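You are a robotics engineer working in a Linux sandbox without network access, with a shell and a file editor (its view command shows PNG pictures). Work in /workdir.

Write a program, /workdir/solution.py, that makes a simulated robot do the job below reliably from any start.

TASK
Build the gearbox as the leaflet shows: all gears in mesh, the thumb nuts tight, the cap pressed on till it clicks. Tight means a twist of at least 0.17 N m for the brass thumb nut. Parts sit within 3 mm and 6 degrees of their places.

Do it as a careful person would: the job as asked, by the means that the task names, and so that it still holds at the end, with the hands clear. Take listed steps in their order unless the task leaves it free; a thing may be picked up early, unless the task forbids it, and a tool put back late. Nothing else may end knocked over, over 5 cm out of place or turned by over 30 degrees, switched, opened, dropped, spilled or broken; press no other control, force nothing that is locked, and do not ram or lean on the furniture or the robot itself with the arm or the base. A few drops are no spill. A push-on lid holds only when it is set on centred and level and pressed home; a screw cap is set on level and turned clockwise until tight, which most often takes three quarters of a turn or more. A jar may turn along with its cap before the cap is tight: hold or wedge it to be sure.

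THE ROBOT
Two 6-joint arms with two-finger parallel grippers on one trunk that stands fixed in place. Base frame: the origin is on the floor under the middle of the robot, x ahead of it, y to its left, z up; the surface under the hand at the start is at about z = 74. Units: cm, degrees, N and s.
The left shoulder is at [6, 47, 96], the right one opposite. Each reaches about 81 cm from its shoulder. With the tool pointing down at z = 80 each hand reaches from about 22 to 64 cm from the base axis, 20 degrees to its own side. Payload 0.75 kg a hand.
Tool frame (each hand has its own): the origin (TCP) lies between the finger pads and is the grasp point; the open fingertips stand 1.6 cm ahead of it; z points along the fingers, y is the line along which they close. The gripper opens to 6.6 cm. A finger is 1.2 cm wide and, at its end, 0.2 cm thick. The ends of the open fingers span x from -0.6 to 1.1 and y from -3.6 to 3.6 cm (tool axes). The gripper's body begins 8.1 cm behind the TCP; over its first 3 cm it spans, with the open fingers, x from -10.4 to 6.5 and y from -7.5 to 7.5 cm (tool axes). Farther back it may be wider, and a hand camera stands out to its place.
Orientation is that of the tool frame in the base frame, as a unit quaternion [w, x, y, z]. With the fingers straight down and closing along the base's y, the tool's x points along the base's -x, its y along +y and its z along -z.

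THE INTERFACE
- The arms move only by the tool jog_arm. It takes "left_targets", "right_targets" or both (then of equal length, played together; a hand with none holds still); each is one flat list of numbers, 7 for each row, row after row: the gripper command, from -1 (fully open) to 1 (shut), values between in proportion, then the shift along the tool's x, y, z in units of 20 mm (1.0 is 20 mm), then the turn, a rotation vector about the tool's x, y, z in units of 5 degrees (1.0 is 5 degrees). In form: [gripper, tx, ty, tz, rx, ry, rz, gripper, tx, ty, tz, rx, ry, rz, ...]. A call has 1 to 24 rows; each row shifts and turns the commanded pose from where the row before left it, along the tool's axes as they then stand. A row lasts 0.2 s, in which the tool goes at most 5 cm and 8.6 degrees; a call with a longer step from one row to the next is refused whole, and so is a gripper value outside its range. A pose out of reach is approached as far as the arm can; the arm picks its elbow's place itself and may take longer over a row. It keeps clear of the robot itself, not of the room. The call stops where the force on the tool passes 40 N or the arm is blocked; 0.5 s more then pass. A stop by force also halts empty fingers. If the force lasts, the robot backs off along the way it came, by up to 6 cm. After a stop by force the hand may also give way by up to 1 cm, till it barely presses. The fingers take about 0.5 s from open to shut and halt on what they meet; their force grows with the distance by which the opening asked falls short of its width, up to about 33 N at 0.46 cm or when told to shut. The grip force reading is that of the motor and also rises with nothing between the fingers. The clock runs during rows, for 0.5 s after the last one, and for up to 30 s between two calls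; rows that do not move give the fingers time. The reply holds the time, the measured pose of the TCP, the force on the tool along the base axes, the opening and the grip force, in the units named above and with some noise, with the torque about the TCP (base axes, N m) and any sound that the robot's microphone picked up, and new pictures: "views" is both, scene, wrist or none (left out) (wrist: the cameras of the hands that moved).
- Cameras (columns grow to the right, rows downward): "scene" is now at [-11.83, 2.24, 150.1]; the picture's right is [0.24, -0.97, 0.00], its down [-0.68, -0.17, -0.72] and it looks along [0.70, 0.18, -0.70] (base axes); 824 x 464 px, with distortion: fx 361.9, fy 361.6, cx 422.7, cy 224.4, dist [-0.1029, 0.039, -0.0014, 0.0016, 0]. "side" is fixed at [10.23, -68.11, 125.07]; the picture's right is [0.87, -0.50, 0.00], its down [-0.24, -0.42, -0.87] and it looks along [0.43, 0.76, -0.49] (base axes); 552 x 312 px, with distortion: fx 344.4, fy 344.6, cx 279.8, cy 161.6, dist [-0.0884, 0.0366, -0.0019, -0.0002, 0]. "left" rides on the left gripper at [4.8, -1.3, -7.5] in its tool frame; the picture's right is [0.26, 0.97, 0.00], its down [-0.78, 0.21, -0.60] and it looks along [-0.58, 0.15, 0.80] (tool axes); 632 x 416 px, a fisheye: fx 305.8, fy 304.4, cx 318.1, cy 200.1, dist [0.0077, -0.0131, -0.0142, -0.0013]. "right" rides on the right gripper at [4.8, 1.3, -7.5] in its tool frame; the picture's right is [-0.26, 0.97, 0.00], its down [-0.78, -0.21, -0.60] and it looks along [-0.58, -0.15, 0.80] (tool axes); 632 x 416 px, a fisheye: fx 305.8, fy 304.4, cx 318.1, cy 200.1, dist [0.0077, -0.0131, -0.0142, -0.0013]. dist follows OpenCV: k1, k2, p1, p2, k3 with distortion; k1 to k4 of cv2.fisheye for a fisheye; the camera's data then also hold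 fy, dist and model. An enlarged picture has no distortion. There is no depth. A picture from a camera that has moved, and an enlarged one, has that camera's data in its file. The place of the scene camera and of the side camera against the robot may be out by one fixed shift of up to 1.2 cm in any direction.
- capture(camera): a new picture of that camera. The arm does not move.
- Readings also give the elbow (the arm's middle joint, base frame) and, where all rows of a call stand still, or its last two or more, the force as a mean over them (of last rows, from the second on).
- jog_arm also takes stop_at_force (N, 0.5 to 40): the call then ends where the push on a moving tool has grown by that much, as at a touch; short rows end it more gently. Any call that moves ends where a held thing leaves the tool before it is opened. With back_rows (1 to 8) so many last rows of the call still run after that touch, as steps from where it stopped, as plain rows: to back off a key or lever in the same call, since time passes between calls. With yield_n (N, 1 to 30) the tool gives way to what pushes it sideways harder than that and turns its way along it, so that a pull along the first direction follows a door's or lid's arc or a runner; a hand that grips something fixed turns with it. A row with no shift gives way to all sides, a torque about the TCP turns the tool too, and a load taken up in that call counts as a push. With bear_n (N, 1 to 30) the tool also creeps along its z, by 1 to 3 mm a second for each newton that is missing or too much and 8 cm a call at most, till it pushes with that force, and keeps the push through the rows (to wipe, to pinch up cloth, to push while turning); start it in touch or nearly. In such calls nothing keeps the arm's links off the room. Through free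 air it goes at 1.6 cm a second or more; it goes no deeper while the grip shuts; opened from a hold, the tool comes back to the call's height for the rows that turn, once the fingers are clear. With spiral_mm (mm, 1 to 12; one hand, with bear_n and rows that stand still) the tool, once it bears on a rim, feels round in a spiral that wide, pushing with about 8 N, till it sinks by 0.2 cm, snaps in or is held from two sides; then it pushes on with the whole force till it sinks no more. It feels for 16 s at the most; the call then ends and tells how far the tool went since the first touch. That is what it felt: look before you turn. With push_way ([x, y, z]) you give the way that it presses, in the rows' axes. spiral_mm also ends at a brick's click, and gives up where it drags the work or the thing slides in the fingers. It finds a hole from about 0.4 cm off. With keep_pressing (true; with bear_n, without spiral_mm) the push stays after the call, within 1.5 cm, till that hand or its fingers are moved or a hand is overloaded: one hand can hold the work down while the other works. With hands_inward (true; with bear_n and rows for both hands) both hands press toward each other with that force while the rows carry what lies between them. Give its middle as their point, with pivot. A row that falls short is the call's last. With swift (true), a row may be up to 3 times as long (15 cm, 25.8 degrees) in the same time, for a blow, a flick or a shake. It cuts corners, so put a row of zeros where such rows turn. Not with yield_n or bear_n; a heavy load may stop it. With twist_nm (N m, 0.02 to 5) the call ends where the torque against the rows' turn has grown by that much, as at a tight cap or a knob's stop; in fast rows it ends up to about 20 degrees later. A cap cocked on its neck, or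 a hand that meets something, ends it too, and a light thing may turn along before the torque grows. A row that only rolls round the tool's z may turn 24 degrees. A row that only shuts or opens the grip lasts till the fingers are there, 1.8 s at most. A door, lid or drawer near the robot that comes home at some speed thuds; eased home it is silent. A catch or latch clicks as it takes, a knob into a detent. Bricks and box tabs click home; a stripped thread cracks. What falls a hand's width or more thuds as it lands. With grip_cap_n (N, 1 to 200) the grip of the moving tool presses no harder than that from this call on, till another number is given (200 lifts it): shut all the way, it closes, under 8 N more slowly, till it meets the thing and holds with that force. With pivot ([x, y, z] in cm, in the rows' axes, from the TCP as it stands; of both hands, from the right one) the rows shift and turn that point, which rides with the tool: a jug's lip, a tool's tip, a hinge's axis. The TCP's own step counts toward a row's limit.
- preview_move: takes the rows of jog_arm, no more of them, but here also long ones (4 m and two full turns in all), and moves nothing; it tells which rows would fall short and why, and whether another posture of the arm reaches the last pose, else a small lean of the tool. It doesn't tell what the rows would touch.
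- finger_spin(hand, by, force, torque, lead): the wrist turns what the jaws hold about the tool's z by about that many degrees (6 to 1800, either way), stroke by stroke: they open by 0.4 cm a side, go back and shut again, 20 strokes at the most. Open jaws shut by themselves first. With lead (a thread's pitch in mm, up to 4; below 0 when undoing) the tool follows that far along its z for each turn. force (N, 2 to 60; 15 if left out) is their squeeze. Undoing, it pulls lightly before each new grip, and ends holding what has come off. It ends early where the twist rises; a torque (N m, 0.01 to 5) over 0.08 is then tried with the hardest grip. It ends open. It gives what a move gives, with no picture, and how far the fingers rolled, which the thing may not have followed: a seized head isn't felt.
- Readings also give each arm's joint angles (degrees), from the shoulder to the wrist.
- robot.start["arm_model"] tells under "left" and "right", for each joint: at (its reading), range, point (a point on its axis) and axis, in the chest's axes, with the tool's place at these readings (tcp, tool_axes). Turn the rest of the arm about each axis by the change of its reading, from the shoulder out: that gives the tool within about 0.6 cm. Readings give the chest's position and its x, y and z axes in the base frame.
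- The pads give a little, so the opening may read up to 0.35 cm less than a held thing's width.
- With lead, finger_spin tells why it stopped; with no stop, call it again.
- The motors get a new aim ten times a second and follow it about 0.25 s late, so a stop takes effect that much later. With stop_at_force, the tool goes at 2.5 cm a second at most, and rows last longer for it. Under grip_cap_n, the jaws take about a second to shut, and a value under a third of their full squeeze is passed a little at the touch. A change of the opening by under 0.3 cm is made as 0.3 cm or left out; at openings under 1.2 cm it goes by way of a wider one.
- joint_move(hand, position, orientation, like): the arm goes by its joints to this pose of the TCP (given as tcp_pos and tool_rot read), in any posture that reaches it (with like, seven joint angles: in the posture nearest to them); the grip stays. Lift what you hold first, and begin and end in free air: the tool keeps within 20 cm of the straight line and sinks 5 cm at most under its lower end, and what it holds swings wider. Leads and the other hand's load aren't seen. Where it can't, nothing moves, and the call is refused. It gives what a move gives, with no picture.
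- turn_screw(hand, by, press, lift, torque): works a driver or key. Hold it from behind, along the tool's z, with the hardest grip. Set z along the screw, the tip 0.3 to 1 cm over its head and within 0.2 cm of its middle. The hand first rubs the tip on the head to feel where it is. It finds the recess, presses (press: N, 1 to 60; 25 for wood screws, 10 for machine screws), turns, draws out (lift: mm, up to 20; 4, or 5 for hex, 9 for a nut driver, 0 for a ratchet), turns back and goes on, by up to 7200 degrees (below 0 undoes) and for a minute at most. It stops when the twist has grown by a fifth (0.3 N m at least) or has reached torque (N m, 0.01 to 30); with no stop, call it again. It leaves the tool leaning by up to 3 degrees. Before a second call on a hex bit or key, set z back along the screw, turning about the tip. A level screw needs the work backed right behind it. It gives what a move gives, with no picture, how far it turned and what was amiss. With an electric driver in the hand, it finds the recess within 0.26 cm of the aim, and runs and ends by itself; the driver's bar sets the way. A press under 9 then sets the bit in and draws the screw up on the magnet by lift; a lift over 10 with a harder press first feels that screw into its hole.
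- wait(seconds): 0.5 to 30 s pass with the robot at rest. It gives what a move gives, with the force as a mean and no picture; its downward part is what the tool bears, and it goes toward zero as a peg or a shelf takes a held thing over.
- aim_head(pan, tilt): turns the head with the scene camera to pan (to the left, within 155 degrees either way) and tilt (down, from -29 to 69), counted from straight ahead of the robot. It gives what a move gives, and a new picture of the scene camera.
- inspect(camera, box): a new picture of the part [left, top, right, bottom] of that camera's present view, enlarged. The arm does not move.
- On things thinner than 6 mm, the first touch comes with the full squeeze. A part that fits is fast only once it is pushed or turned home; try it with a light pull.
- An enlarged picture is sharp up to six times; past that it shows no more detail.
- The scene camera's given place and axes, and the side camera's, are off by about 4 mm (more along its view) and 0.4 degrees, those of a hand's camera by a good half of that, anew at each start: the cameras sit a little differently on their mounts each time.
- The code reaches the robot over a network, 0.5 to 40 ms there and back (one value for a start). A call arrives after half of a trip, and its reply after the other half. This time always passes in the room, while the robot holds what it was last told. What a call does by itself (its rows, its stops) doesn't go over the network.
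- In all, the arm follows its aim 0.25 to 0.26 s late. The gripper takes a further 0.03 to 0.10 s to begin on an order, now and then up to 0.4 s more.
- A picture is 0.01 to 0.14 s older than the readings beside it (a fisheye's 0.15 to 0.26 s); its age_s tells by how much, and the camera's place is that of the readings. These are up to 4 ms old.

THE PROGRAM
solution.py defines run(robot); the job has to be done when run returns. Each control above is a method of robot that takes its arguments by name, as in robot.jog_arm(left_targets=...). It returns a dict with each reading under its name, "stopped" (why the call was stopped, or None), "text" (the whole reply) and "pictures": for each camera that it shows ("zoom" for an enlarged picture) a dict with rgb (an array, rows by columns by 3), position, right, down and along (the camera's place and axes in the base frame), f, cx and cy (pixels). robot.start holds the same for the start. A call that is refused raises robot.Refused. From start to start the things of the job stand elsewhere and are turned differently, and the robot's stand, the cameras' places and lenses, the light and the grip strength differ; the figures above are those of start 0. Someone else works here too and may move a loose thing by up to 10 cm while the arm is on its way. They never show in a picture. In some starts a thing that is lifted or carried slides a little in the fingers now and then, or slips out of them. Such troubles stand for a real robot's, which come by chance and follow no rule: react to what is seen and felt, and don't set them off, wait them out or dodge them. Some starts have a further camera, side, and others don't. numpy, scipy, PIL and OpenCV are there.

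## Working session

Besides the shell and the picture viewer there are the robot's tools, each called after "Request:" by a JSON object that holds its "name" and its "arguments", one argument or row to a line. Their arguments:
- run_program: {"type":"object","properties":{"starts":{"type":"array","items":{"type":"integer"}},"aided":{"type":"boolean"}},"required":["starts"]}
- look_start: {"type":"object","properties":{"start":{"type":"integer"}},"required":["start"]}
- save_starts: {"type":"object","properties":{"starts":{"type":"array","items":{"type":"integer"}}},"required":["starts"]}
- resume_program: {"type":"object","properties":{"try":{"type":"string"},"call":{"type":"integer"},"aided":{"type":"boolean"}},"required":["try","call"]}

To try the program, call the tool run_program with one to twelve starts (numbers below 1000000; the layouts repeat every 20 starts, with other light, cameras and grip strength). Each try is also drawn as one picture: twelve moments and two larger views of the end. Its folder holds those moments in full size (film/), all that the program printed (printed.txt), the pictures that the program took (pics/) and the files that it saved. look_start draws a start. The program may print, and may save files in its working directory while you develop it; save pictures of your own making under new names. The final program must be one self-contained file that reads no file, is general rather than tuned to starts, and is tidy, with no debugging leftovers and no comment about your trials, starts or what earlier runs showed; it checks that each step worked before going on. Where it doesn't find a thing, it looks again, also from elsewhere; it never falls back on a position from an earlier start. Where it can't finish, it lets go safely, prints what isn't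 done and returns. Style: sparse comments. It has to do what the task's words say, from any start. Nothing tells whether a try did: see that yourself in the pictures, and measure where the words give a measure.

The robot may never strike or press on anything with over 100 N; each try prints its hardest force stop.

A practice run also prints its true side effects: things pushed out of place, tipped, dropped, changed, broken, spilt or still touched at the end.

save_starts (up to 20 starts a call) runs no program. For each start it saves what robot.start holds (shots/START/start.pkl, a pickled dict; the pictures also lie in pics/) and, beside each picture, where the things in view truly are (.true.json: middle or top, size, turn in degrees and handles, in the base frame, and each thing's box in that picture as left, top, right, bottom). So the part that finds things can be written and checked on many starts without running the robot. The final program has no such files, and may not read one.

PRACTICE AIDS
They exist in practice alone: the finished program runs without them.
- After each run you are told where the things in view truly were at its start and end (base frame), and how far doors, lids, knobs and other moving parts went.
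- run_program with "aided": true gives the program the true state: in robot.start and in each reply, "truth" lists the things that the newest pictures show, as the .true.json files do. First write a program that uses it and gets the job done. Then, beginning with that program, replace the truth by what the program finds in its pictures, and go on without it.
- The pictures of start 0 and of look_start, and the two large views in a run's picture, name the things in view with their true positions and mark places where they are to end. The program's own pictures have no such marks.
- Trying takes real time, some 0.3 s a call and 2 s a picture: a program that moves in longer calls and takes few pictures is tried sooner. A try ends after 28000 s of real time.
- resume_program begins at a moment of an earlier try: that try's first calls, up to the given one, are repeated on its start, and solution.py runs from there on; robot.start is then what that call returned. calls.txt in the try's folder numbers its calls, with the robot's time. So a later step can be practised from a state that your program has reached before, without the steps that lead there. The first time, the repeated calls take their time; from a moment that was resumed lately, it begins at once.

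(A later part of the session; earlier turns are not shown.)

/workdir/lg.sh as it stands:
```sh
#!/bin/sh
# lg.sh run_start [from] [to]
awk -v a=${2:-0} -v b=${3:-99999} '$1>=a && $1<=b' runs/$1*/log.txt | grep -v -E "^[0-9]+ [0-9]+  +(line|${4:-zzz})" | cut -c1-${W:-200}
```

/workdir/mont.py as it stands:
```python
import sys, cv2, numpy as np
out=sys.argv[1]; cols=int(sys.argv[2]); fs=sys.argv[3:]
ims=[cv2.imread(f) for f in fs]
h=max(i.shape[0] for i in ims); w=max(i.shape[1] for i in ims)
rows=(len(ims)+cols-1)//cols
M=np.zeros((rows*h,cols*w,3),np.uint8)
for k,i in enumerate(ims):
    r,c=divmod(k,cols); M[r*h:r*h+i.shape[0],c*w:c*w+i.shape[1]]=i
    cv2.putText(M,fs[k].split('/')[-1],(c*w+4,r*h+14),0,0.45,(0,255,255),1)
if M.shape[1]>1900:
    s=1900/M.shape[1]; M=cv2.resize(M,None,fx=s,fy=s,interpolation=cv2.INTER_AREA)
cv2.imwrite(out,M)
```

Request:
{"name": "run_program", "arguments": {
  "starts": [180,181,183,184,188,189,192,193,196,197,198,199],
  "aided": true
}}

```text
start 180: the program ran to its end; ended at 1302 s after 1062 calls; force stops 0; side effects: none; picture: runs/043_start180/film.png
truly, at the start (base frame, cm): gearbox base middle [52.5, 2.8, 76.9], turned -104.0 degrees; skate bearing middle [29.9, -6.8, 75.5], turned -71.0 degrees; skate bearing middle [31.7, -11.9, 75.5], turned -71.0 degrees; skate bearing middle [33.5, -17.0, 75.5], turned -71.0 degrees; skate bearing middle [35.3, -22.1, 75.5], turned -71.0 degrees; ring gear middle [53.2, 27.1, 74.6], turned 171.0 degrees; planet gear middle [30.5, 26.7, 75.1], turned -82.0 degrees; planet gear middle [37.0, 27.5, 75.1], turned -81.0 degrees; planet gear middle [32.6, 5.6, 75.1], turned -35.0 degrees; sun gear middle [40.6, 20.7, 77.6], turned -95.0 degrees;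 three-armed cover middle [50.9, -17.4, 75.1], turned 94.0 degrees; hand crank middle [31.3, 18.1, 75.7], turned 144.0 degrees; brass thumb nut middle [39.9, 11.8, 74.8], turned -129.0 degrees; brass thumb nut middle [32.6, -27.4, 74.8], turned -22.0 degrees; brass thumb nut middle [41.7, -15.5, 74.8], turned 31.0 degrees; shaft cap middle [47.5, -26.7, 74.7], turned -155.0 degrees
truly, at the end (base frame, cm): gearbox base middle [39.3, 0.3, 76.9], turned -88.0 degrees; skate bearing middle [37.7, -4.3, 75.7], turned -116.0 degrees; skate bearing middle [37.5, 1.9, 75.7], turned -86.0 degrees; skate bearing middle [43.0, -1.0, 75.7], turned -71.0 degrees; skate bearing middle [39.4, -1.1, 75.7], turned -51.0 degrees; ring gear middle [39.3, -1.1, 75.8], turned 82.0 degrees; planet gear middle [43.0, -1.0, 76.5], turned -43.0 degrees; planet gear middle [37.7, -4.3, 76.5], turned -74.0 degrees; planet gear middle [37.5, 1.9, 76.5], turned -42.0 degrees; sun gear middle [39.4, -1.0, 78.9], turned -86.0 degrees; three-armed cover middle [40.1, -2.2, 77.6], turned 32.0 degrees; hand crank middle [39.3, 1.5, 82.2], turned 93.0 degrees; brass thumb nut middle [41.4, 2.6, 79.5], turned 173.0 degrees; brass thumb nut middle [41.6, -4.7, 79.5], turned 0.0 degrees; brass thumb nut middle [35.2, -1.3, 79.5], turned 0.0 degrees; shaft cap middle [39.4, -0.8, 82.4], turned -107.0 degrees
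nut tightened to 0.30 N m
nut tightened to 0.30 N m
nut tightened to 0.28 N m
the gearbox is built

start 181: the program ran to its end; ended at 356 s after 274 calls; force stops 0; side effects: none; picture: runs/043_start181/film.png
truly, at the start (base frame, cm): gearbox base middle [52.4, -5.0, 76.9], turned -83.0 degrees; skate bearing middle [35.1, -16.4, 75.5], turned -96.0 degrees; skate bearing middle [34.6, -21.8, 75.5], turned -96.0 degrees; skate bearing middle [34.1, -27.2, 75.5], turned -96.0 degrees; skate bearing middle [33.5, -32.6, 75.5], turned -96.0 degrees; ring gear middle [51.8, 16.7, 74.6], turned -106.0 degrees; planet gear middle [31.8, 1.3, 75.1], turned -70.0 degrees; planet gear middle [30.3, -6.3, 75.1], turned -10.0 degrees; planet gear middle [37.6, -7.2, 75.1], turned 24.0 degrees; sun gear middle [37.8, 18.5, 77.6], turned -90.0 degrees; three-armed cover middle [52.2, -29.7, 75.1], turned -89.0 degrees; hand crank middle [38.4, 3.8, 75.7], turned -103.0 degrees; brass thumb nut middle [44.0, -19.8, 74.8], turned -115.0 degrees; brass thumb nut middle [42.4, -36.7, 74.8], turned 113.0 degrees; brass thumb nut middle [42.8, -31.9, 74.8], turned -18.0 degrees; shaft cap middle [36.1, 11.0, 74.7], turned 23.0 degrees
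truly, at the end (base frame, cm): gearbox base middle [39.9, -2.2, 76.9], turned -101.0 degrees; skate bearing middle [35.1, -16.4, 75.5], turned -96.0 degrees; skate bearing middle [34.6, -21.8, 75.5], turned -96.0 degrees; skate bearing middle [34.1, -27.2, 75.5], turned -96.0 degrees; skate bearing middle [33.5, -32.6, 75.5], turned -96.0 degrees; ring gear middle [51.8, 16.7, 74.6], turned -106.0 degrees; planet gear middle [41.7, -25.8, 75.1], turned -101.0 degrees; planet gear middle [49.8, -37.9, 75.1], turned -70.0 degrees; planet gear middle [51.6, -19.9, 75.1], turned -17.0 degrees; sun gear middle [37.8, 18.5, 77.6], turned -90.0 degrees; three-armed cover middle [52.2, -29.7, 75.1], turned -89.0 degrees; hand crank middle [43.7, 11.1, 75.7], turned -42.0 degrees; brass thumb nut middle [44.0, -19.8, 74.8], turned -115.0 degrees; brass thumb nut middle [42.4, -36.7, 74.8], turned 113.0 degrees; brass thumb nut middle [42.8, -31.9, 74.8], turned -18.0 degrees; shaft cap middle [36.1, 11.0, 74.7], turned 23.0 degrees
setback: stopped in row 17 (right hand): the held thing left the tool; the commanded pose is now the measured one
setback: the base is not where it was
setback: the base is not where it was
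setback: the base is not where it was
setback: the base is not where it was
setback: the base is not where it was
setback: the base is not where it was
setback: the base is not where it was
not done (it failed again and again): bearing, bearing, bearing, bearing, ring, planet, planet, planet, sun, cover, nut, nut, nut, crank, cap

start 183: the program ran to its end; ended at 1455 s after 1192 calls; force stops 0; side effects: none; picture: runs/043_start183/film.png
truly, at the start (base frame, cm): gearbox base middle [51.7, 2.3, 76.9], turned -88.0 degrees; skate bearing middle [30.5, -7.6, 75.5], turned -80.0 degrees; skate bearing middle [31.5, -12.9, 75.5], turned -80.0 degrees; skate bearing middle [32.4, -18.3, 75.5], turned -80.0 degrees; skate bearing middle [33.4, -23.6, 75.5], turned -80.0 degrees; ring gear middle [52.8, 20.0, 74.6], turned -89.0 degrees; planet gear middle [40.8, 28.3, 75.1], turned 59.0 degrees; planet gear middle [57.7, 32.7, 75.1], turned -105.0 degrees; planet gear middle [33.3, 13.9, 75.1], turned 77.0 degrees; sun gear middle [34.9, 3.2, 77.6], turned 131.0 degrees; three-armed cover middle [53.5, -17.1, 75.1], turned -81.0 degrees; hand crank middle [40.0, 12.6, 75.7], turned -94.0 degrees; brass thumb nut middle [41.1, -13.7, 74.8], turned 34.0 degrees; brass thumb nut middle [40.2, -20.8, 74.8], turned 165.0 degrees; brass thumb nut middle [36.6, -28.4, 74.8], turned -178.0 degrees; shaft cap middle [40.6, -5.5, 74.7], turned -166.0 degrees
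truly, at the end (base frame, cm): gearbox base middle [39.0, 0.2, 76.9], turned -77.0 degrees; skate bearing middle [38.2, -4.6, 75.7], turned -111.0 degrees; skate bearing middle [36.8, 1.4, 75.7], turned -80.0 degrees; skate bearing middle [42.8, -0.4, 75.6], turned -81.0 degrees; skate bearing middle [39.3, -1.2, 75.6], turned -112.0 degrees; ring gear middle [39.3, -1.2, 75.8], turned -158.0 degrees; planet gear middle [42.8, -0.4, 76.4], turned 26.0 degrees; planet gear middle [38.2, -4.6, 76.5], turned -125.0 degrees; planet gear middle [36.8, 1.4, 76.5], turned 56.0 degrees; sun gear middle [39.3, -1.2, 78.9], turned 135.0 degrees; three-armed cover middle [38.0, -1.5, 77.6], turned -76.0 degrees; hand crank middle [40.9, -2.8, 82.3], turned -45.0 degrees; brass thumb nut middle [35.2, -2.2, 79.5], turned -4.0 degrees; brass thumb nut middle [42.2, -4.3, 79.5], turned -157.0 degrees; brass thumb nut middle [40.5, 2.8, 79.5], turned -113.0 degrees; shaft cap middle [39.3, -1.2, 82.4], turned -147.0 degrees
setback: the crank is not where it was
nut tightened to 0.30 N m
nut tightened to 0.27 N m
nut tightened to 0.32 N m
the gearbox is built

start 184: the program ran to its end; ended at 1188 s after 955 calls; force stops 0; side effects: none; picture: runs/043_start184/film.png
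truly, at the start (base frame, cm): gearbox base middle [55.5, -1.4, 76.9], turned -91.0 degrees; skate bearing middle [34.9, -12.5, 75.5], turned -83.0 degrees; skate bearing middle [35.6, -17.9, 75.5], turned -83.0 degrees; skate bearing middle [36.3, -23.2, 75.5], turned -83.0 degrees; skate bearing middle [37.0, -28.6, 75.5], turned -83.0 degrees; ring gear middle [57.2, 20.0, 74.6], turned -108.0 degrees; planet gear middle [36.8, 21.6, 75.1], turned -73.0 degrees; planet gear middle [38.3, 14.9, 75.1], turned -85.0 degrees; planet gear middle [38.1, -4.2, 75.1], turned 145.0 degrees; sun gear middle [43.9, 21.6, 77.6], turned -87.0 degrees; three-armed cover middle [53.0, -22.6, 75.1], turned -86.0 degrees; hand crank middle [44.8, 6.5, 75.7], turned -97.0 degrees; brass thumb nut middle [64.3, -15.1, 74.8], turned 166.0 degrees; brass thumb nut middle [48.2, -33.1, 74.8], turned -46.0 degrees; brass thumb nut middle [42.6, -15.0, 74.8], turned -172.0 degrees; shaft cap middle [43.6, -27.0, 74.7], turned 154.0 degrees
truly, at the end (base frame, cm): gearbox base middle [40.1, 1.6, 76.9], turned -102.0 degrees; skate bearing middle [37.4, -2.4, 75.7], turned -9.0 degrees; skate bearing middle [43.3, -0.5, 75.7], turned -102.0 degrees; skate bearing middle [38.7, 3.7, 75.6], turned -29.0 degrees; skate bearing middle [39.8, 0.3, 75.6], turned 0.0 degrees; ring gear middle [39.7, 0.2, 75.8], turned -92.0 degrees; planet gear middle [43.3, -0.5, 76.5], turned -57.0 degrees; planet gear middle [38.7, 3.7, 76.4], turned -26.0 degrees; planet gear middle [37.4, -2.4, 76.5], turned 153.0 degrees; sun gear middle [39.8, 0.3, 78.9], turned -103.0 degrees; three-armed cover middle [40.2, -0.9, 77.6], turned 17.0 degrees; hand crank middle [46.9, 13.5, 75.7], turned -22.0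 degrees; brass thumb nut middle [42.6, 3.4, 79.5], turned 173.0 degrees; brass thumb nut middle [46.7, -28.6, 75.2], turned 24.0 degrees; brass thumb nut middle [41.1, -3.7, 79.5], turned -161.0 degrees; shaft cap middle [43.6, -27.0, 74.7], turned 154.0 degrees
nut tightened to 0.28 N m
nut tightened to 0.26 N m
setback: stopped in row 7 (right hand): the held thing left the tool; the commanded pose is now the measured one
setback: the nut is not where it was
setback: the nut is not where it was
setback: the nut is not where it was
setback: the nut is not where it was
setback: the nut is not where it was
setback: the nut is not where it was
setback: the nut is not where it was
not done (it failed again and again): nut, crank, cap

start 188: the program ran to its end; ended at 1601 s after 1343 calls; force stops 1, the hardest at 40 N; side effects: none; picture: runs/043_start188/film.png
truly, at the start (base frame, cm): gearbox base middle [57.5, 2.4, 76.9], turned -82.0 degrees; skate bearing middle [37.7, -7.1, 75.5], turned -84.0 degrees; skate bearing middle [38.2, -12.5, 75.5], turned -84.0 degrees; skate bearing middle [38.8, -17.9, 75.5], turned -84.0 degrees; skate bearing middle [39.3, -23.2, 75.5], turned -84.0 degrees; ring gear middle [55.7, 24.2, 74.6], turned 95.0 degrees; planet gear middle [35.4, 22.5, 75.1], turned 8.0 degrees; planet gear middle [38.0, 13.5, 75.1], turned 58.0 degrees; planet gear middle [37.7, 5.2, 75.1], turned 74.0 degrees; sun gear middle [44.2, 23.3, 77.6], turned -9.0 degrees; three-armed cover middle [55.3, -16.7, 75.1], turned 92.0 degrees; hand crank middle [44.4, 14.0, 75.7], turned -91.0 degrees; brass thumb nut middle [40.6, -28.6, 74.8], turned 85.0 degrees; brass thumb nut middle [44.2, -14.5, 74.8], turned -169.0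 degrees; brass thumb nut middle [45.8, 3.5, 74.8], turned 37.0 degrees; shaft cap middle [65.7, 17.0, 74.7], turned 92.0 degrees
truly, at the end (base frame, cm): gearbox base middle [39.2, 4.3, 76.9], turned -92.0 degrees; skate bearing middle [37.2, -0.2, 75.7], turned -102.0 degrees; skate bearing middle [37.4, 6.0, 75.6], turned -80.0 degrees; skate bearing middle [42.7, 2.7, 75.8], turned -31.0 degrees; skate bearing middle [39.1, 2.9, 75.7], turned -65.0 degrees; ring gear middle [39.1, 2.9, 75.8], turned -23.0 degrees; planet gear middle [42.7, 2.7, 76.6], turned 11.0 degrees; planet gear middle [37.2, -0.2, 76.5], turned 71.0 degrees; planet gear middle [37.5, 6.0, 76.4], turned 133.0 degrees; sun gear middle [39.2, 2.8, 78.9], turned -92.0 degrees; three-armed cover middle [39.8, 1.7, 77.6], turned 28.0 degrees; hand crank middle [37.3, 3.8, 82.4], turned 148.0 degrees; brass thumb nut middle [41.4, 6.4, 79.5], turned 164.0 degrees; brass thumb nut middle [41.1, -0.9, 79.5], turned -162.0 degrees; brass thumb nut middle [34.9, 3.0, 79.5], turned -10.0 degrees; shaft cap middle [39.3, 2.7, 82.4], turned 42.0 degrees
setback: the sun has turned in the fingers
nut tightened to 0.27 N m
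nut tightened to 0.22 N m
nut tightened to 0.27 N m
the gearbox is built

start 189: the program ran to its end; ended at 1252 s after 1025 calls; force stops 0; side effects: none; picture: runs/043_start189/film.png
truly, at the start (base frame, cm): gearbox base middle [47.4, 7.0, 76.9], turned -78.0 degrees; skate bearing middle [27.1, -5.1, 75.5], turned -83.0 degrees; skate bearing middle [27.7, -10.5, 75.5], turned -83.0 degrees; skate bearing middle [28.4, -15.9, 75.5], turned -83.0 degrees; skate bearing middle [29.0, -21.2, 75.5], turned -83.0 degrees; ring gear middle [47.5, 27.1, 74.6], turned -82.0 degrees; planet gear middle [31.4, 21.5, 75.1], turned -82.0 degrees; planet gear middle [34.7, 9.3, 75.1], turned -177.0 degrees; planet gear middle [27.3, 1.3, 75.1], turned -41.0 degrees; sun gear middle [26.5, 33.8, 77.6], turned -148.0 degrees; three-armed cover middle [51.1, -14.9, 75.1], turned -85.0 degrees; hand crank middle [34.4, 33.9, 75.7], turned 178.0 degrees; brass thumb nut middle [42.0, -23.4, 74.8], turned -127.0 degrees; brass thumb nut middle [35.4, 15.1, 74.8], turned 81.0 degrees; brass thumb nut middle [34.7, -14.2, 74.8], turned -129.0 degrees; shaft cap middle [30.6, 14.6, 74.7], turned 58.0 degrees
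truly, at the end (base frame, cm): gearbox base middle [38.7, 0.6, 76.9], turned -80.0 degrees; skate bearing middle [37.7, -4.1, 75.7], turned -147.0 degrees; skate bearing middle [36.6, 2.0, 75.7], turned -107.0 degrees; skate bearing middle [42.5, -0.1, 75.7], turned -93.0 degrees; skate bearing middle [38.9, -0.7, 75.6], turned -83.0 degrees; ring gear middle [39.0, -0.8, 75.8], turned -170.0 degrees; planet gear middle [42.5, -0.1, 76.5], turned -64.0 degrees; planet gear middle [36.7, 2.0, 76.5], turned 175.0 degrees; planet gear middle [37.7, -4.1, 76.5], turned -93.0 degrees; sun gear middle [39.0, -0.8, 78.9], turned 159.0 degrees; three-armed cover middle [37.7, -1.0, 77.6], turned -80.0 degrees; hand crank middle [38.6, 1.4, 82.3], turned 99.0 degrees; brass thumb nut middle [41.6, -4.0, 79.5], turned -82.0 degrees; brass thumb nut middle [40.4, 3.2, 79.5], turned 33.0 degrees; brass thumb nut middle [34.8, -1.5, 79.5], turned -149.0 degrees; shaft cap middle [39.0, -0.8, 82.4], turned 7.0 degrees
nut tightened to 0.32 N m
nut tightened to 0.28 N m
nut tightened to 0.28 N m
the gearbox is built

start 192: the program ran to its end; ended at 1428 s after 1120 calls; force stops 0; side effects: none; picture: runs/043_start192/film.png
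truly, at the start (base frame, cm): gearbox base middle [52.6, -5.2, 76.9], turned -88.0 degrees; skate bearing middle [31.8, -13.0, 75.5], turned -97.0 degrees; skate bearing middle [31.1, -18.3, 75.5], turned -97.0 degrees; skate bearing middle [30.4, -23.7, 75.5], turned -97.0 degrees; skate bearing middle [29.8, -29.0, 75.5], turned -97.0 degrees; ring gear middle [52.7, 22.8, 74.6], turned -93.0 degrees; planet gear middle [50.0, 9.2, 75.1], turned -9.0 degrees; planet gear middle [32.4, 18.9, 75.1], turned 119.0 degrees; planet gear middle [36.5, -4.6, 75.1], turned 85.0 degrees; sun gear middle [40.6, 13.0, 77.6], turned -125.0 degrees; three-armed cover middle [54.2, -28.0, 75.1], turned -3.0 degrees; hand crank middle [32.2, 5.3, 75.7], turned 131.0 degrees; brass thumb nut middle [38.1, -23.7, 74.8], turned -113.0 degrees; brass thumb nut middle [37.7, -12.1, 74.8], turned -122.0 degrees; brass thumb nut middle [44.8, -18.3, 74.8], turned 104.0 degrees; shaft cap middle [42.7, 19.5, 74.7], turned 14.0 degrees
truly, at the end (base frame, cm): gearbox base middle [35.5, -0.3, 76.9], turned -91.0 degrees; skate bearing middle [39.1, -1.7, 75.7], turned -65.0 degrees; skate bearing middle [33.6, -4.7, 75.7], turned -20.0 degrees; skate bearing middle [33.8, 1.5, 75.7], turned -94.0 degrees; skate bearing middle [35.5, -1.7, 75.6], turned -71.0 degrees; ring gear middle [35.5, -1.7, 75.8], turned -172.0 degrees; planet gear middle [33.7, -4.7, 76.5], turned -19.0 degrees; planet gear middle [33.8, 1.5, 76.5], turned 162.0 degrees; planet gear middle [39.1, -1.7, 76.5], turned 101.0 degrees; sun gear middle [35.4, -1.5, 78.9], turned -119.0 degrees; three-armed cover middle [36.2, -0.5, 77.6], turned 149.0 degrees; hand crank middle [34.2, 0.6, 82.2], turned 121.0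 degrees; brass thumb nut middle [37.7, 1.9, 79.5], turned -141.0 degrees; brass thumb nut middle [37.5, -5.3, 79.5], turned -94.0 degrees; brass thumb nut middle [31.3, -1.6, 79.5], turned 89.0 degrees; shaft cap middle [35.3, -1.4, 82.4], turned -15.0 degrees
nut tightened to 0.28 N m
nut tightened to 0.26 N m
nut tightened to 0.28 N m
the gearbox is built

start 193: the program ran to its end; ended at 1572 s after 1290 calls; force stops 1, the hardest at 40 N; side effects: none; picture: runs/043_start193/film.png
truly, at the start (base frame, cm): gearbox base middle [53.2, 8.0, 76.9], turned -81.0 degrees; skate bearing middle [29.3, -3.8, 75.5], turned -90.0 degrees; skate bearing middle [29.3, -9.2, 75.5], turned -90.0 degrees; skate bearing middle [29.2, -14.6, 75.5], turned -90.0 degrees; skate bearing middle [29.2, -20.0, 75.5], turned -90.0 degrees; ring gear middle [52.9, 25.9, 74.6], turned -89.0 degrees; planet gear middle [31.9, 31.2, 75.1], turned -86.0 degrees; planet gear middle [54.9, 37.2, 75.1], turned -22.0 degrees; planet gear middle [32.5, 23.3, 75.1], turned 107.0 degrees; sun gear middle [42.2, 28.9, 77.6], turned -82.0 degrees; three-armed cover middle [55.0, -12.1, 75.1], turned 10.0 degrees; hand crank middle [33.5, 13.7, 75.7], turned -73.0 degrees; brass thumb nut middle [36.5, -1.6, 74.8], turned -99.0 degrees; brass thumb nut middle [44.4, -20.5, 74.8], turned -172.0 degrees; brass thumb nut middle [37.3, -7.9, 74.8], turned 51.0 degrees; shaft cap middle [39.4, 12.0, 74.7], turned -112.0 degrees
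truly, at the end (base frame, cm): gearbox base middle [37.4, 1.4, 76.9], turned -88.0 degrees; skate bearing middle [35.8, -3.1, 75.7], turned -133.0 degrees; skate bearing middle [35.5, 3.1, 75.7], turned -103.0 degrees; skate bearing middle [41.0, 0.2, 75.6], turned -103.0 degrees; skate bearing middle [37.4, 0.0, 75.7], turned -133.0 degrees; ring gear middle [37.4, 0.1, 75.8], turned -162.0 degrees; planet gear middle [41.0, 0.2, 76.4], turned -145.0 degrees; planet gear middle [35.8, -3.1, 76.5], turned -117.0 degrees; planet gear middle [35.5, 3.1, 76.5], turned 94.0 degrees; sun gear middle [37.5, 0.0, 78.9], turned -135.0 degrees; three-armed cover middle [38.1, -1.0, 77.6], turned 32.0 degrees; hand crank middle [38.1, -2.3, 82.3], turned -74.0 degrees; brass thumb nut middle [33.2, -0.1, 79.5], turned -143.0 degrees; brass thumb nut middle [39.4, 3.8, 79.5], turned -173.0 degrees; brass thumb nut middle [39.7, -3.5, 79.5], turned 51.0 degrees; shaft cap middle [37.5, -0.1, 82.4], turned -147.0 degrees
setback: stopped in row 1 (left hand): the force on the tool passed its limit at 40 N (the readings are from after the stop); the commanded pose is now the measured one
setback: stopped in row 8 (right hand): the held thing left the tool; the commanded pose is now the measured one
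nut tightened to 0.29 N m
nut tightened to 0.26 N m
nut tightened to 0.25 N m
the gearbox is built

start 196: the program ran to its end; ended at 1352 s after 1118 calls; force stops 0; side effects: none; picture: runs/043_start196/film.png
truly, at the start (base frame, cm): gearbox base middle [53.6, 2.2, 76.9], turned -92.0 degrees; skate bearing middle [30.8, -4.2, 75.5], turned -80.0 degrees; skate bearing middle [31.7, -9.5, 75.5], turned -80.0 degrees; skate bearing middle [32.6, -14.8, 75.5], turned -80.0 degrees; skate bearing middle [33.6, -20.2, 75.5], turned -80.0 degrees; ring gear middle [51.0, 21.0, 74.6], turned -90.0 degrees; planet gear middle [30.0, 26.2, 75.1], turned -91.0 degrees; planet gear middle [41.3, -0.1, 75.1], turned -160.0 degrees; planet gear middle [32.6, 8.9, 75.1], turned 114.0 degrees; sun gear middle [50.7, 33.3, 77.6], turned -167.0 degrees; three-armed cover middle [54.2, -22.7, 75.1], turned 28.0 degrees; hand crank middle [40.0, 10.7, 75.7], turned -105.0 degrees; brass thumb nut middle [59.0, -9.9, 74.8], turned -13.0 degrees; brass thumb nut middle [54.7, -11.8, 74.8], turned 83.0 degrees; brass thumb nut middle [40.0, -20.9, 74.8], turned 18.0 degrees; shaft cap middle [41.3, -10.3, 74.7], turned -51.0 degrees
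truly, at the end (base frame, cm): gearbox base middle [40.8, 1.8, 76.9], turned -89.0 degrees; skate bearing middle [39.1, -2.7, 75.7], turned -108.0 degrees; skate bearing middle [38.9, 3.5, 75.7], turned -63.0 degrees; skate bearing middle [44.4, 0.5, 75.7], turned -21.0 degrees; skate bearing middle [40.8, 0.4, 75.6], turned -62.0 degrees; ring gear middle [40.8, 0.4, 75.8], turned 180.0 degrees; planet gear middle [44.4, 0.5, 76.5], turned -169.0 degrees; planet gear middle [39.1, -2.7, 76.5], turned -169.0 degrees; planet gear middle [38.9, 3.5, 76.5], turned 133.0 degrees; sun gear middle [40.9, 0.3, 78.9], turned 156.0 degrees; three-armed cover middle [41.5, -0.7, 77.6], turned 32.0 degrees; hand crank middle [41.1, -2.1, 82.3], turned -84.0 degrees; brass thumb nut middle [42.8, 4.1, 79.5], turned 16.0 degrees; brass thumb nut middle [36.6, 0.3, 79.5], turned 95.0 degrees; brass thumb nut middle [43.0, -3.2, 79.5], turned 46.0 degrees; shaft cap middle [40.9, 0.2, 82.4], turned -45.0 degrees
nut tightened to 0.26 N m
nut tightened to 0.25 N m
nut tightened to 0.26 N m
the gearbox is built

start 197: the program ran to its end; ended at 1325 s after 1044 calls; force stops 0; side effects: none; picture: runs/043_start197/film.png
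truly, at the start (base frame, cm): gearbox base middle [50.5, -7.6, 76.9], turned -90.0 degrees; skate bearing middle [30.1, -19.9, 75.5], turned -89.0 degrees; skate bearing middle [30.3, -25.3, 75.5], turned -89.0 degrees; skate bearing middle [30.4, -30.7, 75.5], turned -89.0 degrees; skate bearing middle [30.5, -36.1, 75.5], turned -89.0 degrees; ring gear middle [52.4, 11.7, 74.6], turned -101.0 degrees; planet gear middle [31.7, 10.1, 75.1], turned -110.0 degrees; planet gear middle [31.1, -9.3, 75.1], turned 58.0 degrees; planet gear middle [39.9, 8.8, 75.1], turned -55.0 degrees; sun gear middle [39.8, 18.9, 77.6], turned 15.0 degrees; three-armed cover middle [55.1, -32.3, 75.1], turned 10.0 degrees; hand crank middle [38.0, -4.6, 75.7], turned -85.0 degrees; brass thumb nut middle [37.7, -17.3, 74.8], turned 82.0 degrees; brass thumb nut middle [55.6, -22.8, 74.8], turned 152.0 degrees; brass thumb nut middle [42.4, -23.8, 74.8], turned -84.0 degrees; shaft cap middle [46.6, -22.2, 74.7], turned 60.0 degrees
truly, at the end (base frame, cm): gearbox base middle [35.4, -0.6, 76.9], turned -103.0 degrees; skate bearing middle [38.6, -2.7, 75.6], turned -58.0 degrees; skate bearing middle [32.7, -4.6, 75.7], turned -27.0 degrees; skate bearing middle [35.1, -1.9, 75.6], turned -86.0 degrees; skate bearing middle [34.1, 1.5, 75.7], turned -21.0 degrees; ring gear middle [35.2, -1.9, 75.8], turned -102.0 degrees; planet gear middle [34.1, 1.5, 76.5], turned -58.0 degrees; planet gear middle [38.6, -2.7, 76.4], turned 64.0 degrees; planet gear middle [32.7, -4.6, 76.5], turned -57.0 degrees; sun gear middle [35.1, -1.9, 78.9], turned -13.0 degrees; three-armed cover middle [36.0, -0.9, 77.6], turned 137.0 degrees; hand crank middle [33.5, -3.6, 82.3], turned -133.0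 degrees; brass thumb nut middle [36.4, -5.9, 79.5], turned 94.0 degrees; brass thumb nut middle [38.0, 1.2, 79.5], turned -179.0 degrees; brass thumb nut middle [31.0, -1.0, 79.5], turned -128.0 degrees; shaft cap middle [35.1, -2.0, 82.4], turned 77.0 degrees
nut tightened to 0.28 N m
nut tightened to 0.25 N m
nut tightened to 0.27 N m
the gearbox is built

start 198: the program ran to its end; ended at 1472 s after 1217 calls; force stops 0; side effects: none; picture: runs/043_start198/film.png
truly, at the start (base frame, cm): gearbox base middle [52.2, 1.0, 76.9], turned -2.0 degrees; skate bearing middle [29.5, -2.2, 75.5], turned -82.0 degrees; skate bearing middle [30.2, -7.6, 75.5], turned -82.0 degrees; skate bearing middle [31.0, -12.9, 75.5], turned -82.0 degrees; skate bearing middle [31.7, -18.3, 75.5], turned -82.0 degrees; ring gear middle [52.0, 28.5, 74.6], turned -139.0 degrees; planet gear middle [36.6, 28.9, 75.1], turned 101.0 degrees; planet gear middle [32.8, 20.1, 75.1], turned -177.0 degrees; planet gear middle [32.6, 6.9, 75.1], turned 53.0 degrees; sun gear middle [39.2, 22.0, 77.6], turned -90.0 degrees; three-armed cover middle [52.3, -20.6, 75.1], turned -68.0 degrees; hand crank middle [39.7, 12.6, 75.7], turned -80.0 degrees; brass thumb nut middle [49.7, -9.6, 74.8], turned 4.0 degrees; brass thumb nut middle [40.1, -18.6, 74.8], turned -74.0 degrees; brass thumb nut middle [38.0, -23.9, 74.8], turned -95.0 degrees; shaft cap middle [38.5, 4.8, 74.7], turned -5.0 degrees
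truly, at the end (base frame, cm): gearbox base middle [39.5, 3.5, 76.9], turned -3.0 degrees; skate bearing middle [37.7, 1.8, 75.7], turned -22.0 degrees; skate bearing middle [41.1, 7.0, 75.7], turned -11.0 degrees; skate bearing middle [43.9, 1.5, 75.6], turned -98.0 degrees; skate bearing middle [40.9, 3.4, 75.7], turned -98.0 degrees; ring gear middle [40.8, 3.4, 75.8], turned -159.0 degrees; planet gear middle [43.9, 1.5, 76.4], turned 83.0 degrees; planet gear middle [37.7, 1.8, 76.5], turned 144.0 degrees; planet gear middle [41.0, 7.0, 76.5], turned 85.0 degrees; sun gear middle [40.9, 3.4, 78.9], turned -104.0 degrees; three-armed cover middle [40.8, 2.2, 77.6], turned -3.0 degrees; hand crank middle [42.7, 1.8, 82.3], turned -44.0 degrees; brass thumb nut middle [40.7, -0.8, 79.5], turned -4.0 degrees; brass thumb nut middle [37.3, 5.7, 79.5], turned -97.0 degrees; brass thumb nut middle [44.6, 5.4, 79.5], turned -127.0 degrees; shaft cap middle [41.0, 3.4, 82.4], turned 25.0 degrees
nut tightened to 0.30 N m
setback: the fingers lost the nut
setback: the fingers do not get down
nut tightened to 0.26 N m
nut tightened to 0.31 N m
the gearbox is built

start 199: the program ran to its end; ended at 1432 s after 1118 calls; force stops 0; side effects: none; picture: runs/043_start199/film.png
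truly, at the start (base frame, cm): gearbox base middle [55.5, -2.6, 76.9], turned -90.0 degrees; skate bearing middle [42.5, -13.8, 75.5], turned -87.0 degrees; skate bearing middle [42.8, -19.2, 75.5], turned -87.0 degrees; skate bearing middle [43.1, -24.6, 75.5], turned -87.0 degrees; skate bearing middle [43.5, -30.0, 75.5], turned -87.0 degrees; ring gear middle [56.5, 16.6, 74.6], turned -160.0 degrees; planet gear middle [40.3, 22.4, 75.1], turned 110.0 degrees; planet gear middle [39.7, -7.1, 75.1], turned 94.0 degrees; planet gear middle [37.3, 5.5, 75.1], turned -68.0 degrees; sun gear middle [39.0, -1.2, 77.6], turned 175.0 degrees; three-armed cover middle [55.0, -27.7, 75.1], turned 33.0 degrees; hand crank middle [43.3, 8.7, 75.7], turned -87.0 degrees; brass thumb nut middle [64.5, -15.2, 74.8], turned 28.0 degrees; brass thumb nut middle [53.4, -16.7, 74.8], turned -26.0 degrees; brass thumb nut middle [58.8, -16.4, 74.8], turned -12.0 degrees; shaft cap middle [37.7, 14.5, 74.7], turned -130.0 degrees
truly, at the end (base frame, cm): gearbox base middle [41.6, 0.9, 76.9], turned -99.0 degrees; skate bearing middle [39.1, -3.3, 75.7], turned -9.0 degrees; skate bearing middle [44.9, -1.0, 75.7], turned -83.0 degrees; skate bearing middle [40.1, 2.9, 75.7], turned -34.0 degrees; skate bearing middle [41.4, -0.5, 75.7], turned -22.0 degrees; ring gear middle [41.4, -0.5, 75.8], turned -134.0 degrees; planet gear middle [40.1, 2.9, 76.5], turned 140.0 degrees; planet gear middle [39.1, -3.3, 76.5], turned 110.0 degrees; planet gear middle [44.9, -1.0, 76.5], turned -12.0 degrees; sun gear middle [41.5, -0.6, 78.9], turned -172.0 degrees; three-armed cover middle [42.2, 0.5, 77.6], turned 141.0 degrees; hand crank middle [43.0, -2.5, 82.2], turned -52.0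 degrees; brass thumb nut middle [44.0, 2.8, 79.5], turned -134.0 degrees; brass thumb nut middle [42.9, -4.4, 79.5], turned -113.0 degrees; brass thumb nut middle [37.2, 0.2, 79.5], turned -22.0 degrees; shaft cap middle [41.6, -0.7, 82.4], turned -136.0 degrees
nut tightened to 0.29 N m
nut tightened to 0.31 N m
setback: stopped in row 1 (left hand): the held thing left the tool; the commanded pose is now the measured one
nut tightened to 0.21 N m
the gearbox is built
```

```bash
cd /workdir; ./lg.sh 043_start181 170 280 "lower|travel" | cut -c1-210 | head -70; ls runs/043_start181/s | grep jpg | tail -14
```

```text
175 202  find_base 0.1 0.28 [ 0.94  2.06  0.   -0.   -0.   -2.23] [-13.76   2.95  -0.    -0.    -0.01 -17.85]
175 202 survey [('ring', [52.4, 16.6]), ('cover', [54.0, -29.9]), ('sun', [38.4, 18.5]), ('crank', [42.6, 12.5]), ('planet', [52.1, -20.1]), ('planet', [50.2, -38.1]), ('planet', [42.2, -26.0]), ('bea
175 202 station [(np.float64(89.8), [45.0, -10.0]), (np.float64(90.9), [45.0, -12.0]), (np.float64(92.3), [45.0, -11.0])]
175 202 DRAG 1.95 right lean 25.0 width 1.29 [-8.12 -3.51  0.  ]
178 212  base None [0. 0. 0.]
178 212 SETBACK the base is not where it was
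190 224  find_base 0.1 0.28 [ 0.94  2.06 -0.   -0.    0.   -2.2 ] [-13.77   2.96  -0.    -0.    -0.01 -17.83]
190 224 survey [('ring', [52.4, 16.6]), ('cover', [54.0, -29.9]), ('sun', [38.4, 18.5]), ('crank', [42.6, 12.6]), ('planet', [52.1, -20.1]), ('planet', [50.2, -38.1]), ('planet', [42.2, -26.0]), ('bea
190 224 station [(np.float64(89.8), [45.0, -10.0]), (np.float64(90.9), [45.0, -12.0]), (np.float64(92.3), [45.0, -11.0])]
190 224 DRAG 2.99 right lean 25.0 width 1.29 [-8.12 -3.51  0.  ]
193 234  base None [0. 0. 0.]
193 234 SETBACK the base is not where it was
205 246  find_base 0.1 0.28 [ 0.95  2.08  0.   -0.   -0.   -2.04] [-13.76   2.96  -0.    -0.    -0.01 -17.81]
205 246 survey [('ring', [52.4, 16.6]), ('cover', [54.0, -29.9]), ('sun', [38.4, 18.5]), ('crank', [42.6, 12.6]), ('planet', [52.1, -20.1]), ('planet', [42.2, -26.0]), ('planet', [50.2, -38.1]), ('bea
205 246 station [(np.float64(89.8), [45.0, -10.0]), (np.float64(90.9), [45.0, -12.0]), (np.float64(92.3), [45.0, -11.0])]
205 246 DRAG 3.06 right lean 25.0 width 1.29 [-8.12 -3.51  0.  ]
208 256  base None [0. 0. 0.]
208 256 SETBACK the base is not where it was
220 267  find_base 0.1 0.28 [ 0.93  1.98  0.   -0.   -0.   -2.38] [-13.74   2.95  -0.    -0.    -0.01 -17.87]
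220 267 survey [('ring', [52.4, 16.6]), ('cover', [54.0, -29.9]), ('sun', [38.4, 18.5]), ('crank', [42.6, 12.6]), ('planet', [52.1, -20.1]), ('planet', [50.2, -38.1]), ('planet', [42.2, -26.0]), ('bea
220 267 station [(np.float64(89.8), [45.0, -10.0]), (np.float64(90.9), [45.0, -12.0]), (np.float64(92.3), [45.0, -11.0])]
220 267 DRAG 4.05 right lean 25.0 width 1.29 [-8.12 -3.51  0.  ]
223 278  base None [0. 0. 0.]
223 278 SETBACK the base is not where it was
235 290  find_base 0.1 0.28 [ 0.93  2.08  0.   -0.   -0.   -2.21] [-13.76   2.96  -0.    -0.01  -0.01 -17.86]
235 290 survey [('ring', [52.4, 16.6]), ('cover', [54.0, -29.9]), ('sun', [38.4, 18.5]), ('crank', [42.6, 12.6]), ('planet', [42.2, -26.0]), ('planet', [52.1, -20.1]), ('planet', [50.2, -38.1]), ('bea
235 290 station [(np.float64(89.8), [45.0, -10.0]), (np.float64(90.9), [45.0, -12.0]), (np.float64(92.3), [45.0, -11.0])]
235 290 DRAG 4.52 right lean 25.0 width 1.29 [-8.12 -3.51  0.  ]
238 300  base None [0. 0. 0.]
238 300 SETBACK the base is not where it was
250 312  find_base 0.1 0.28 [ 0.94  2.07  0.   -0.    0.   -2.16] [-13.76   2.96  -0.    -0.    -0.01 -17.86]
250 312 survey [('ring', [52.4, 16.6]), ('cover', [54.0, -29.9]), ('sun', [38.4, 18.5]), ('crank', [42.6, 12.5]), ('planet', [50.2, -38.1]), ('planet', [52.1, -20.1]), ('planet', [42.2, -26.0]), ('bea
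250 312 station [(np.float64(89.8), [45.0, -10.0]), (np.float64(90.9), [45.0, -12.0]), (np.float64(92.3), [45.0, -11.0])]
250 312 DRAG 4.91 right lean 30.0 width 1.29 [-8.12 -3.51  0.  ]
253 322  base None [0. 0. 0.]
253 322 SETBACK the base is not where it was
265 334  find_base 0.1 0.27 [ 0.95  1.94 -0.   -0.    0.   -2.26] [-13.77   2.96  -0.    -0.01  -0.01 -17.83]
265 334 survey [('ring', [52.4, 16.6]), ('cover', [54.0, -29.9]), ('sun', [38.4, 18.5]), ('crank', [42.6, 12.6]), ('planet', [50.2, -38.1]), ('planet', [52.1, -20.1]), ('planet', [42.2, -26.0]), ('bea
265 334 station [(np.float64(89.8), [45.0, -10.0]), (np.float64(90.9), [45.0, -12.0]), (np.float64(92.3), [45.0, -11.0])]
265 334 DRAG 5.66 right lean 25.0 width 1.29 [-8.12 -3.51  0.  ]
268 344  base None [0. 0. 0.]
268 344 SETBACK the base is not where it was
274 356   END gearbox base [39.9, -2.2, 76.9] -101.0 tilt 0 [74.0, 79.8]
274 356   END skate bearing [35.1, -16.4, 75.5] -96.0 tilt 0 [75.2, 75.9]
274 356   END skate bearing [34.6, -21.8, 75.5] -96.0 tilt 0 [75.2, 75.9]
274 356   END skate bearing [34.1, -27.2, 75.5] -96.0 tilt 0 [75.2, 75.9]
274 356   END skate bearing [33.5, -32.6, 75.5] -96.0 tilt 0 [75.2, 75.9]
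274 356   END ring gear [51.8, 16.7, 74.6] -106.0 tilt 0 [74.0, 75.2]
274 356   END planet gear [41.7, -25.8, 75.1] -101.0 tilt 0 [74.0, 76.3]
274 356   END planet gear [49.8, -37.9, 75.1] -70.0 tilt 0 [74.0, 76.3]
274 356   END planet gear [51.6, -19.9, 75.1] -17.0 tilt 0 [74.0, 76.3]
274 356   END sun gear [37.8, 18.5, 77.6] -90.0 tilt 0 [74.0, 81.2]
274 356   END three-armed cover [52.2, -29.7, 75.1] -89.0 tilt 0 [74.0, 76.2]
274 356   END hand crank [43.7, 11.1, 75.7] -42.0 tilt 0 [74.0, 77.3]
274 356   END brass thumb nut [44.0, -19.8, 74.8] -115.0 tilt 0 [74.0, 75.6]
274 356   END brass thumb nut [42.4, -36.7, 74.8] 113.0 tilt 0 [74.0, 75.6]
274 356   END brass thumb nut [42.8, -31.9, 74.8] -18.0 tilt 0 [74.0, 75.6]
274 356   END shaft cap [36.1, 11.0, 74.7] 23.0 tilt 0 [74.0, 75.4]
0072_spot.jpg
0085_hand.jpg
0096_spot.jpg
0108_hand.jpg
0120_spot.jpg
0133_hand.jpg
0154_base.jpg
0178_base.jpg
0193_base.jpg
0208_base.jpg
0223_base.jpg
0238_base.jpg
0253_base.jpg
0268_base.jpg
```

```bash
cd /workdir; ./lg.sh 043_start184 830 900 "lower" | cut -c1-210 | head -40; grep END runs/043_start184/log.txt | grep nut; ls runs/043_start184/s | grep jpg | tail -8
```

```text
831 1027  spot nut 0.61 [ 0.12 -0.02 -0.03 -0.02  0.05  0.  ]
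840 1034  dip [-2.07  2.28 -0.85]
841 1035  gap 2.29 [-2.62  2.67 -1.34]
842 1036  travel right [35.98  1.51 84.24] level 77.9
843 1038   STOPPED jog_arm stopped in row 7 (right hand): the held thing left the tool; the commanded pose is now the measured one
843 1038 SETBACK stopped in row 7 (right hand): the held thing left the tool; the commanded pose is now the measured one
847 1043  travel right [ 20. -40. 105.] level 86.4
856 1048  find_base 0.62 0.62 [-0.09 -0.03 -0.   -0.01  0.01  0.9 ] [-0.09 -0.03 -0.   -0.01  0.01  0.9 ]
856 1048 survey [('crank', [45.0, 14.8]), ('cap', [44.2, -26.5]), ('nut', [47.7, -28.5])]
856 1048 plan nut 0.7
856 1048 PICK nut [ 47.74 -28.45  74.16] cost 0.7 right lean 14.0 stretch 41.3 52.86
856 1048  travel right [ 47.64 -28.45  80.63] level 80.6
859 1059  spot nut 0.18 [ 0.05  0.07 -0.02  0.01 -0.01 -0.  ]
859 1059 SETBACK the nut is not where it was
862 1062  travel right [ 20. -40. 105.] level 84.2
871 1068  find_base 0.62 0.62 [-0.09 -0.03 -0.   -0.01  0.01  0.9 ] [-0.09 -0.03 -0.   -0.01  0.01  0.9 ]
871 1068 survey [('crank', [45.0, 14.8]), ('cap', [44.2, -26.5]), ('nut', [47.7, -28.5])]
871 1068 plan nut 0.95
871 1068 PICK nut [ 47.74 -28.46  74.16] cost 0.95 right lean 14.0 stretch 44.23 52.86
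871 1068  travel right [ 47.67 -28.39  80.63] level 80.6
874 1078  spot nut 0.14 [-0.26  0.07 -0.05  0.01  0.01 -0.  ]
874 1078 SETBACK the nut is not where it was
877 1082  travel right [ 20. -40. 105.] level 84.9
886 1087  find_base 0.62 0.62 [-0.09 -0.03 -0.   -0.01  0.01  0.9 ] [-0.09 -0.03 -0.   -0.01  0.    0.91]
886 1087 survey [('crank', [45.0, 14.8]), ('cap', [44.2, -26.5]), ('nut', [47.7, -28.5])]
886 1087 plan nut 1.02
886 1087 PICK nut [ 47.73 -28.46  74.16] cost 1.02 right lean 14.0 stretch 41.86 52.86
886 1087  travel right [ 47.69 -28.54  80.63] level 80.6
889 1097  spot nut 0.19 [-0.11  0.38 -0.03 -0.01  0.    0.  ]
889 1097 SETBACK the nut is not where it was
892 1101  travel right [ 20. -40. 105.] level 85.6
955 1188   END brass thumb nut [42.6, 3.4, 79.5] 173.0 tilt 0 [78.7, 80.3]
955 1188   END brass thumb nut [46.7, -28.6, 75.2] 24.0 tilt 90 [73.6, 76.8]
955 1188   END brass thumb nut [41.1, -3.7, 79.5] -161.0 tilt 0 [78.7, 80.3]
0831_spot.jpg
0859_spot.jpg
0874_spot.jpg
0889_spot.jpg
0904_spot.jpg
0919_spot.jpg
0934_spot.jpg
0949_spot.jpg
```

```bash
cd /workdir; ./lg.sh 043_start181 0 175 "lower|travel|dip|gap" | cut -c1-170 | grep -E "find_base|calibrated|base |DRAG|SETB|station"; grep -h find_base runs/04[23]*/log.txt | awk '{print ($4>$5)?$4:$5}' | sort -n | uniq -c | awk '{printf "%s:%s ",$2,$1}'; ls runs/043_start181/pics | tail -12; ls runs/043_start181/*.pkl
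```

```text
24 28 calibrated left 4 0.83 [ 0.16 -0.27  0.01  0.52 -2.96 -0.1  -0.03  0.11  0.14 -0.28  0.18 -0.1  -0.32  0.1  -0.  ] [ 52.96  -6.6   74.34 -83.62]
40 50 calibrated right 4 0.79 [-0.3   0.14 -0.67  0.46 -0.29 -3.38  0.33  0.02 -0.49  0.12 -0.06  0.24 -0.04 -0.    0.01] [ 53.09  -6.51  74.3  -83.48]
48 55  find_base 0.78 0.78 [-1.44  0.53 -0.03  0.01  0.05  0.26] [-1.44  0.53 -0.04  0.01  0.04  0.26]
48 55  find_base 0.78 0.78 [-0.    0.    0.    0.01  0.03  0.  ] [-0.   -0.    0.    0.01  0.03  0.  ]
48 55 station [(np.float64(16.4), [35.0, -2.0]), (np.float64(16.8), [36.0, -2.0]), (np.float64(17.2), [37.0, -2.0])]
151 170  find_base 0.78 0.78 [-0.    0.    0.    0.01  0.03 -0.  ] [-0.   -0.    0.    0.01  0.03 -0.  ]
151 170 station [(np.float64(6.7), [35.0, -2.0]), (np.float64(7.1), [36.0, -2.0]), (np.float64(7.5), [37.0, -2.0])]
151 170 DRAG 0.94 right lean 14.0 width 1.29 [-18.09   4.51   0.  ]
154 181  base 0.75 [ 0.03  0.03 -0.  ]
162 192 SETBACK stopped in row 17 (right hand): the held thing left the tool; the commanded pose is now the measured one
175 202  find_base 0.1 0.28 [ 0.94  2.06  0.   -0.   -0.   -2.23] [-13.76   2.95  -0.    -0.    -0.01 -17.85]
175 202 station [(np.float64(89.8), [45.0, -10.0]), (np.float64(90.9), [45.0, -12.0]), (np.float64(92.3), [45.0, -11.0])]
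175 202 DRAG 1.95 right lean 25.0 width 1.29 [-8.12 -3.51  0.  ]
0.13:2 0.14:12 0.15:8 0.16:3 0.27:1 0.28:6 0.36:1 0.39:4 0.4:2 0.41:1 0.42:1 0.53:3 0.54:5 0.55:2 0.58:1 0.6:12 0.61:6 0.62:7 0.63:1 0.64:12 0.65:1 0.66:1 0.68:1 0.7:1 0.71:1 0.72:2 0.74:11 0.75:16 0.76:27 0.77:22 0.78:27 0.79:14 0.8:3 0.81:4 0.83:1 0.84:1 292_zoom.json
292_zoom.png
293_zoom.json
293_zoom.png
294_zoom.json
294_zoom.png
295_zoom.json
295_zoom.png
298_zoom.json
298_zoom.png
305_scene.json
305_scene.pngls: cannot access 'runs/043_start181/*.pkl': No such file or directory
```

```bash
cd /workdir; python3 mont.py v/m.png 3 runs/043_start184/s/0831_spot.jpg runs/043_start184/s/0859_spot.jpg runs/043_start184/s/0874_spot.jpg runs/043_start181/s/0154_base.jpg runs/043_start181/s/0178_base.jpg runs/043_start181/s/0133_hand.jpg
```

```text
(no output)
```

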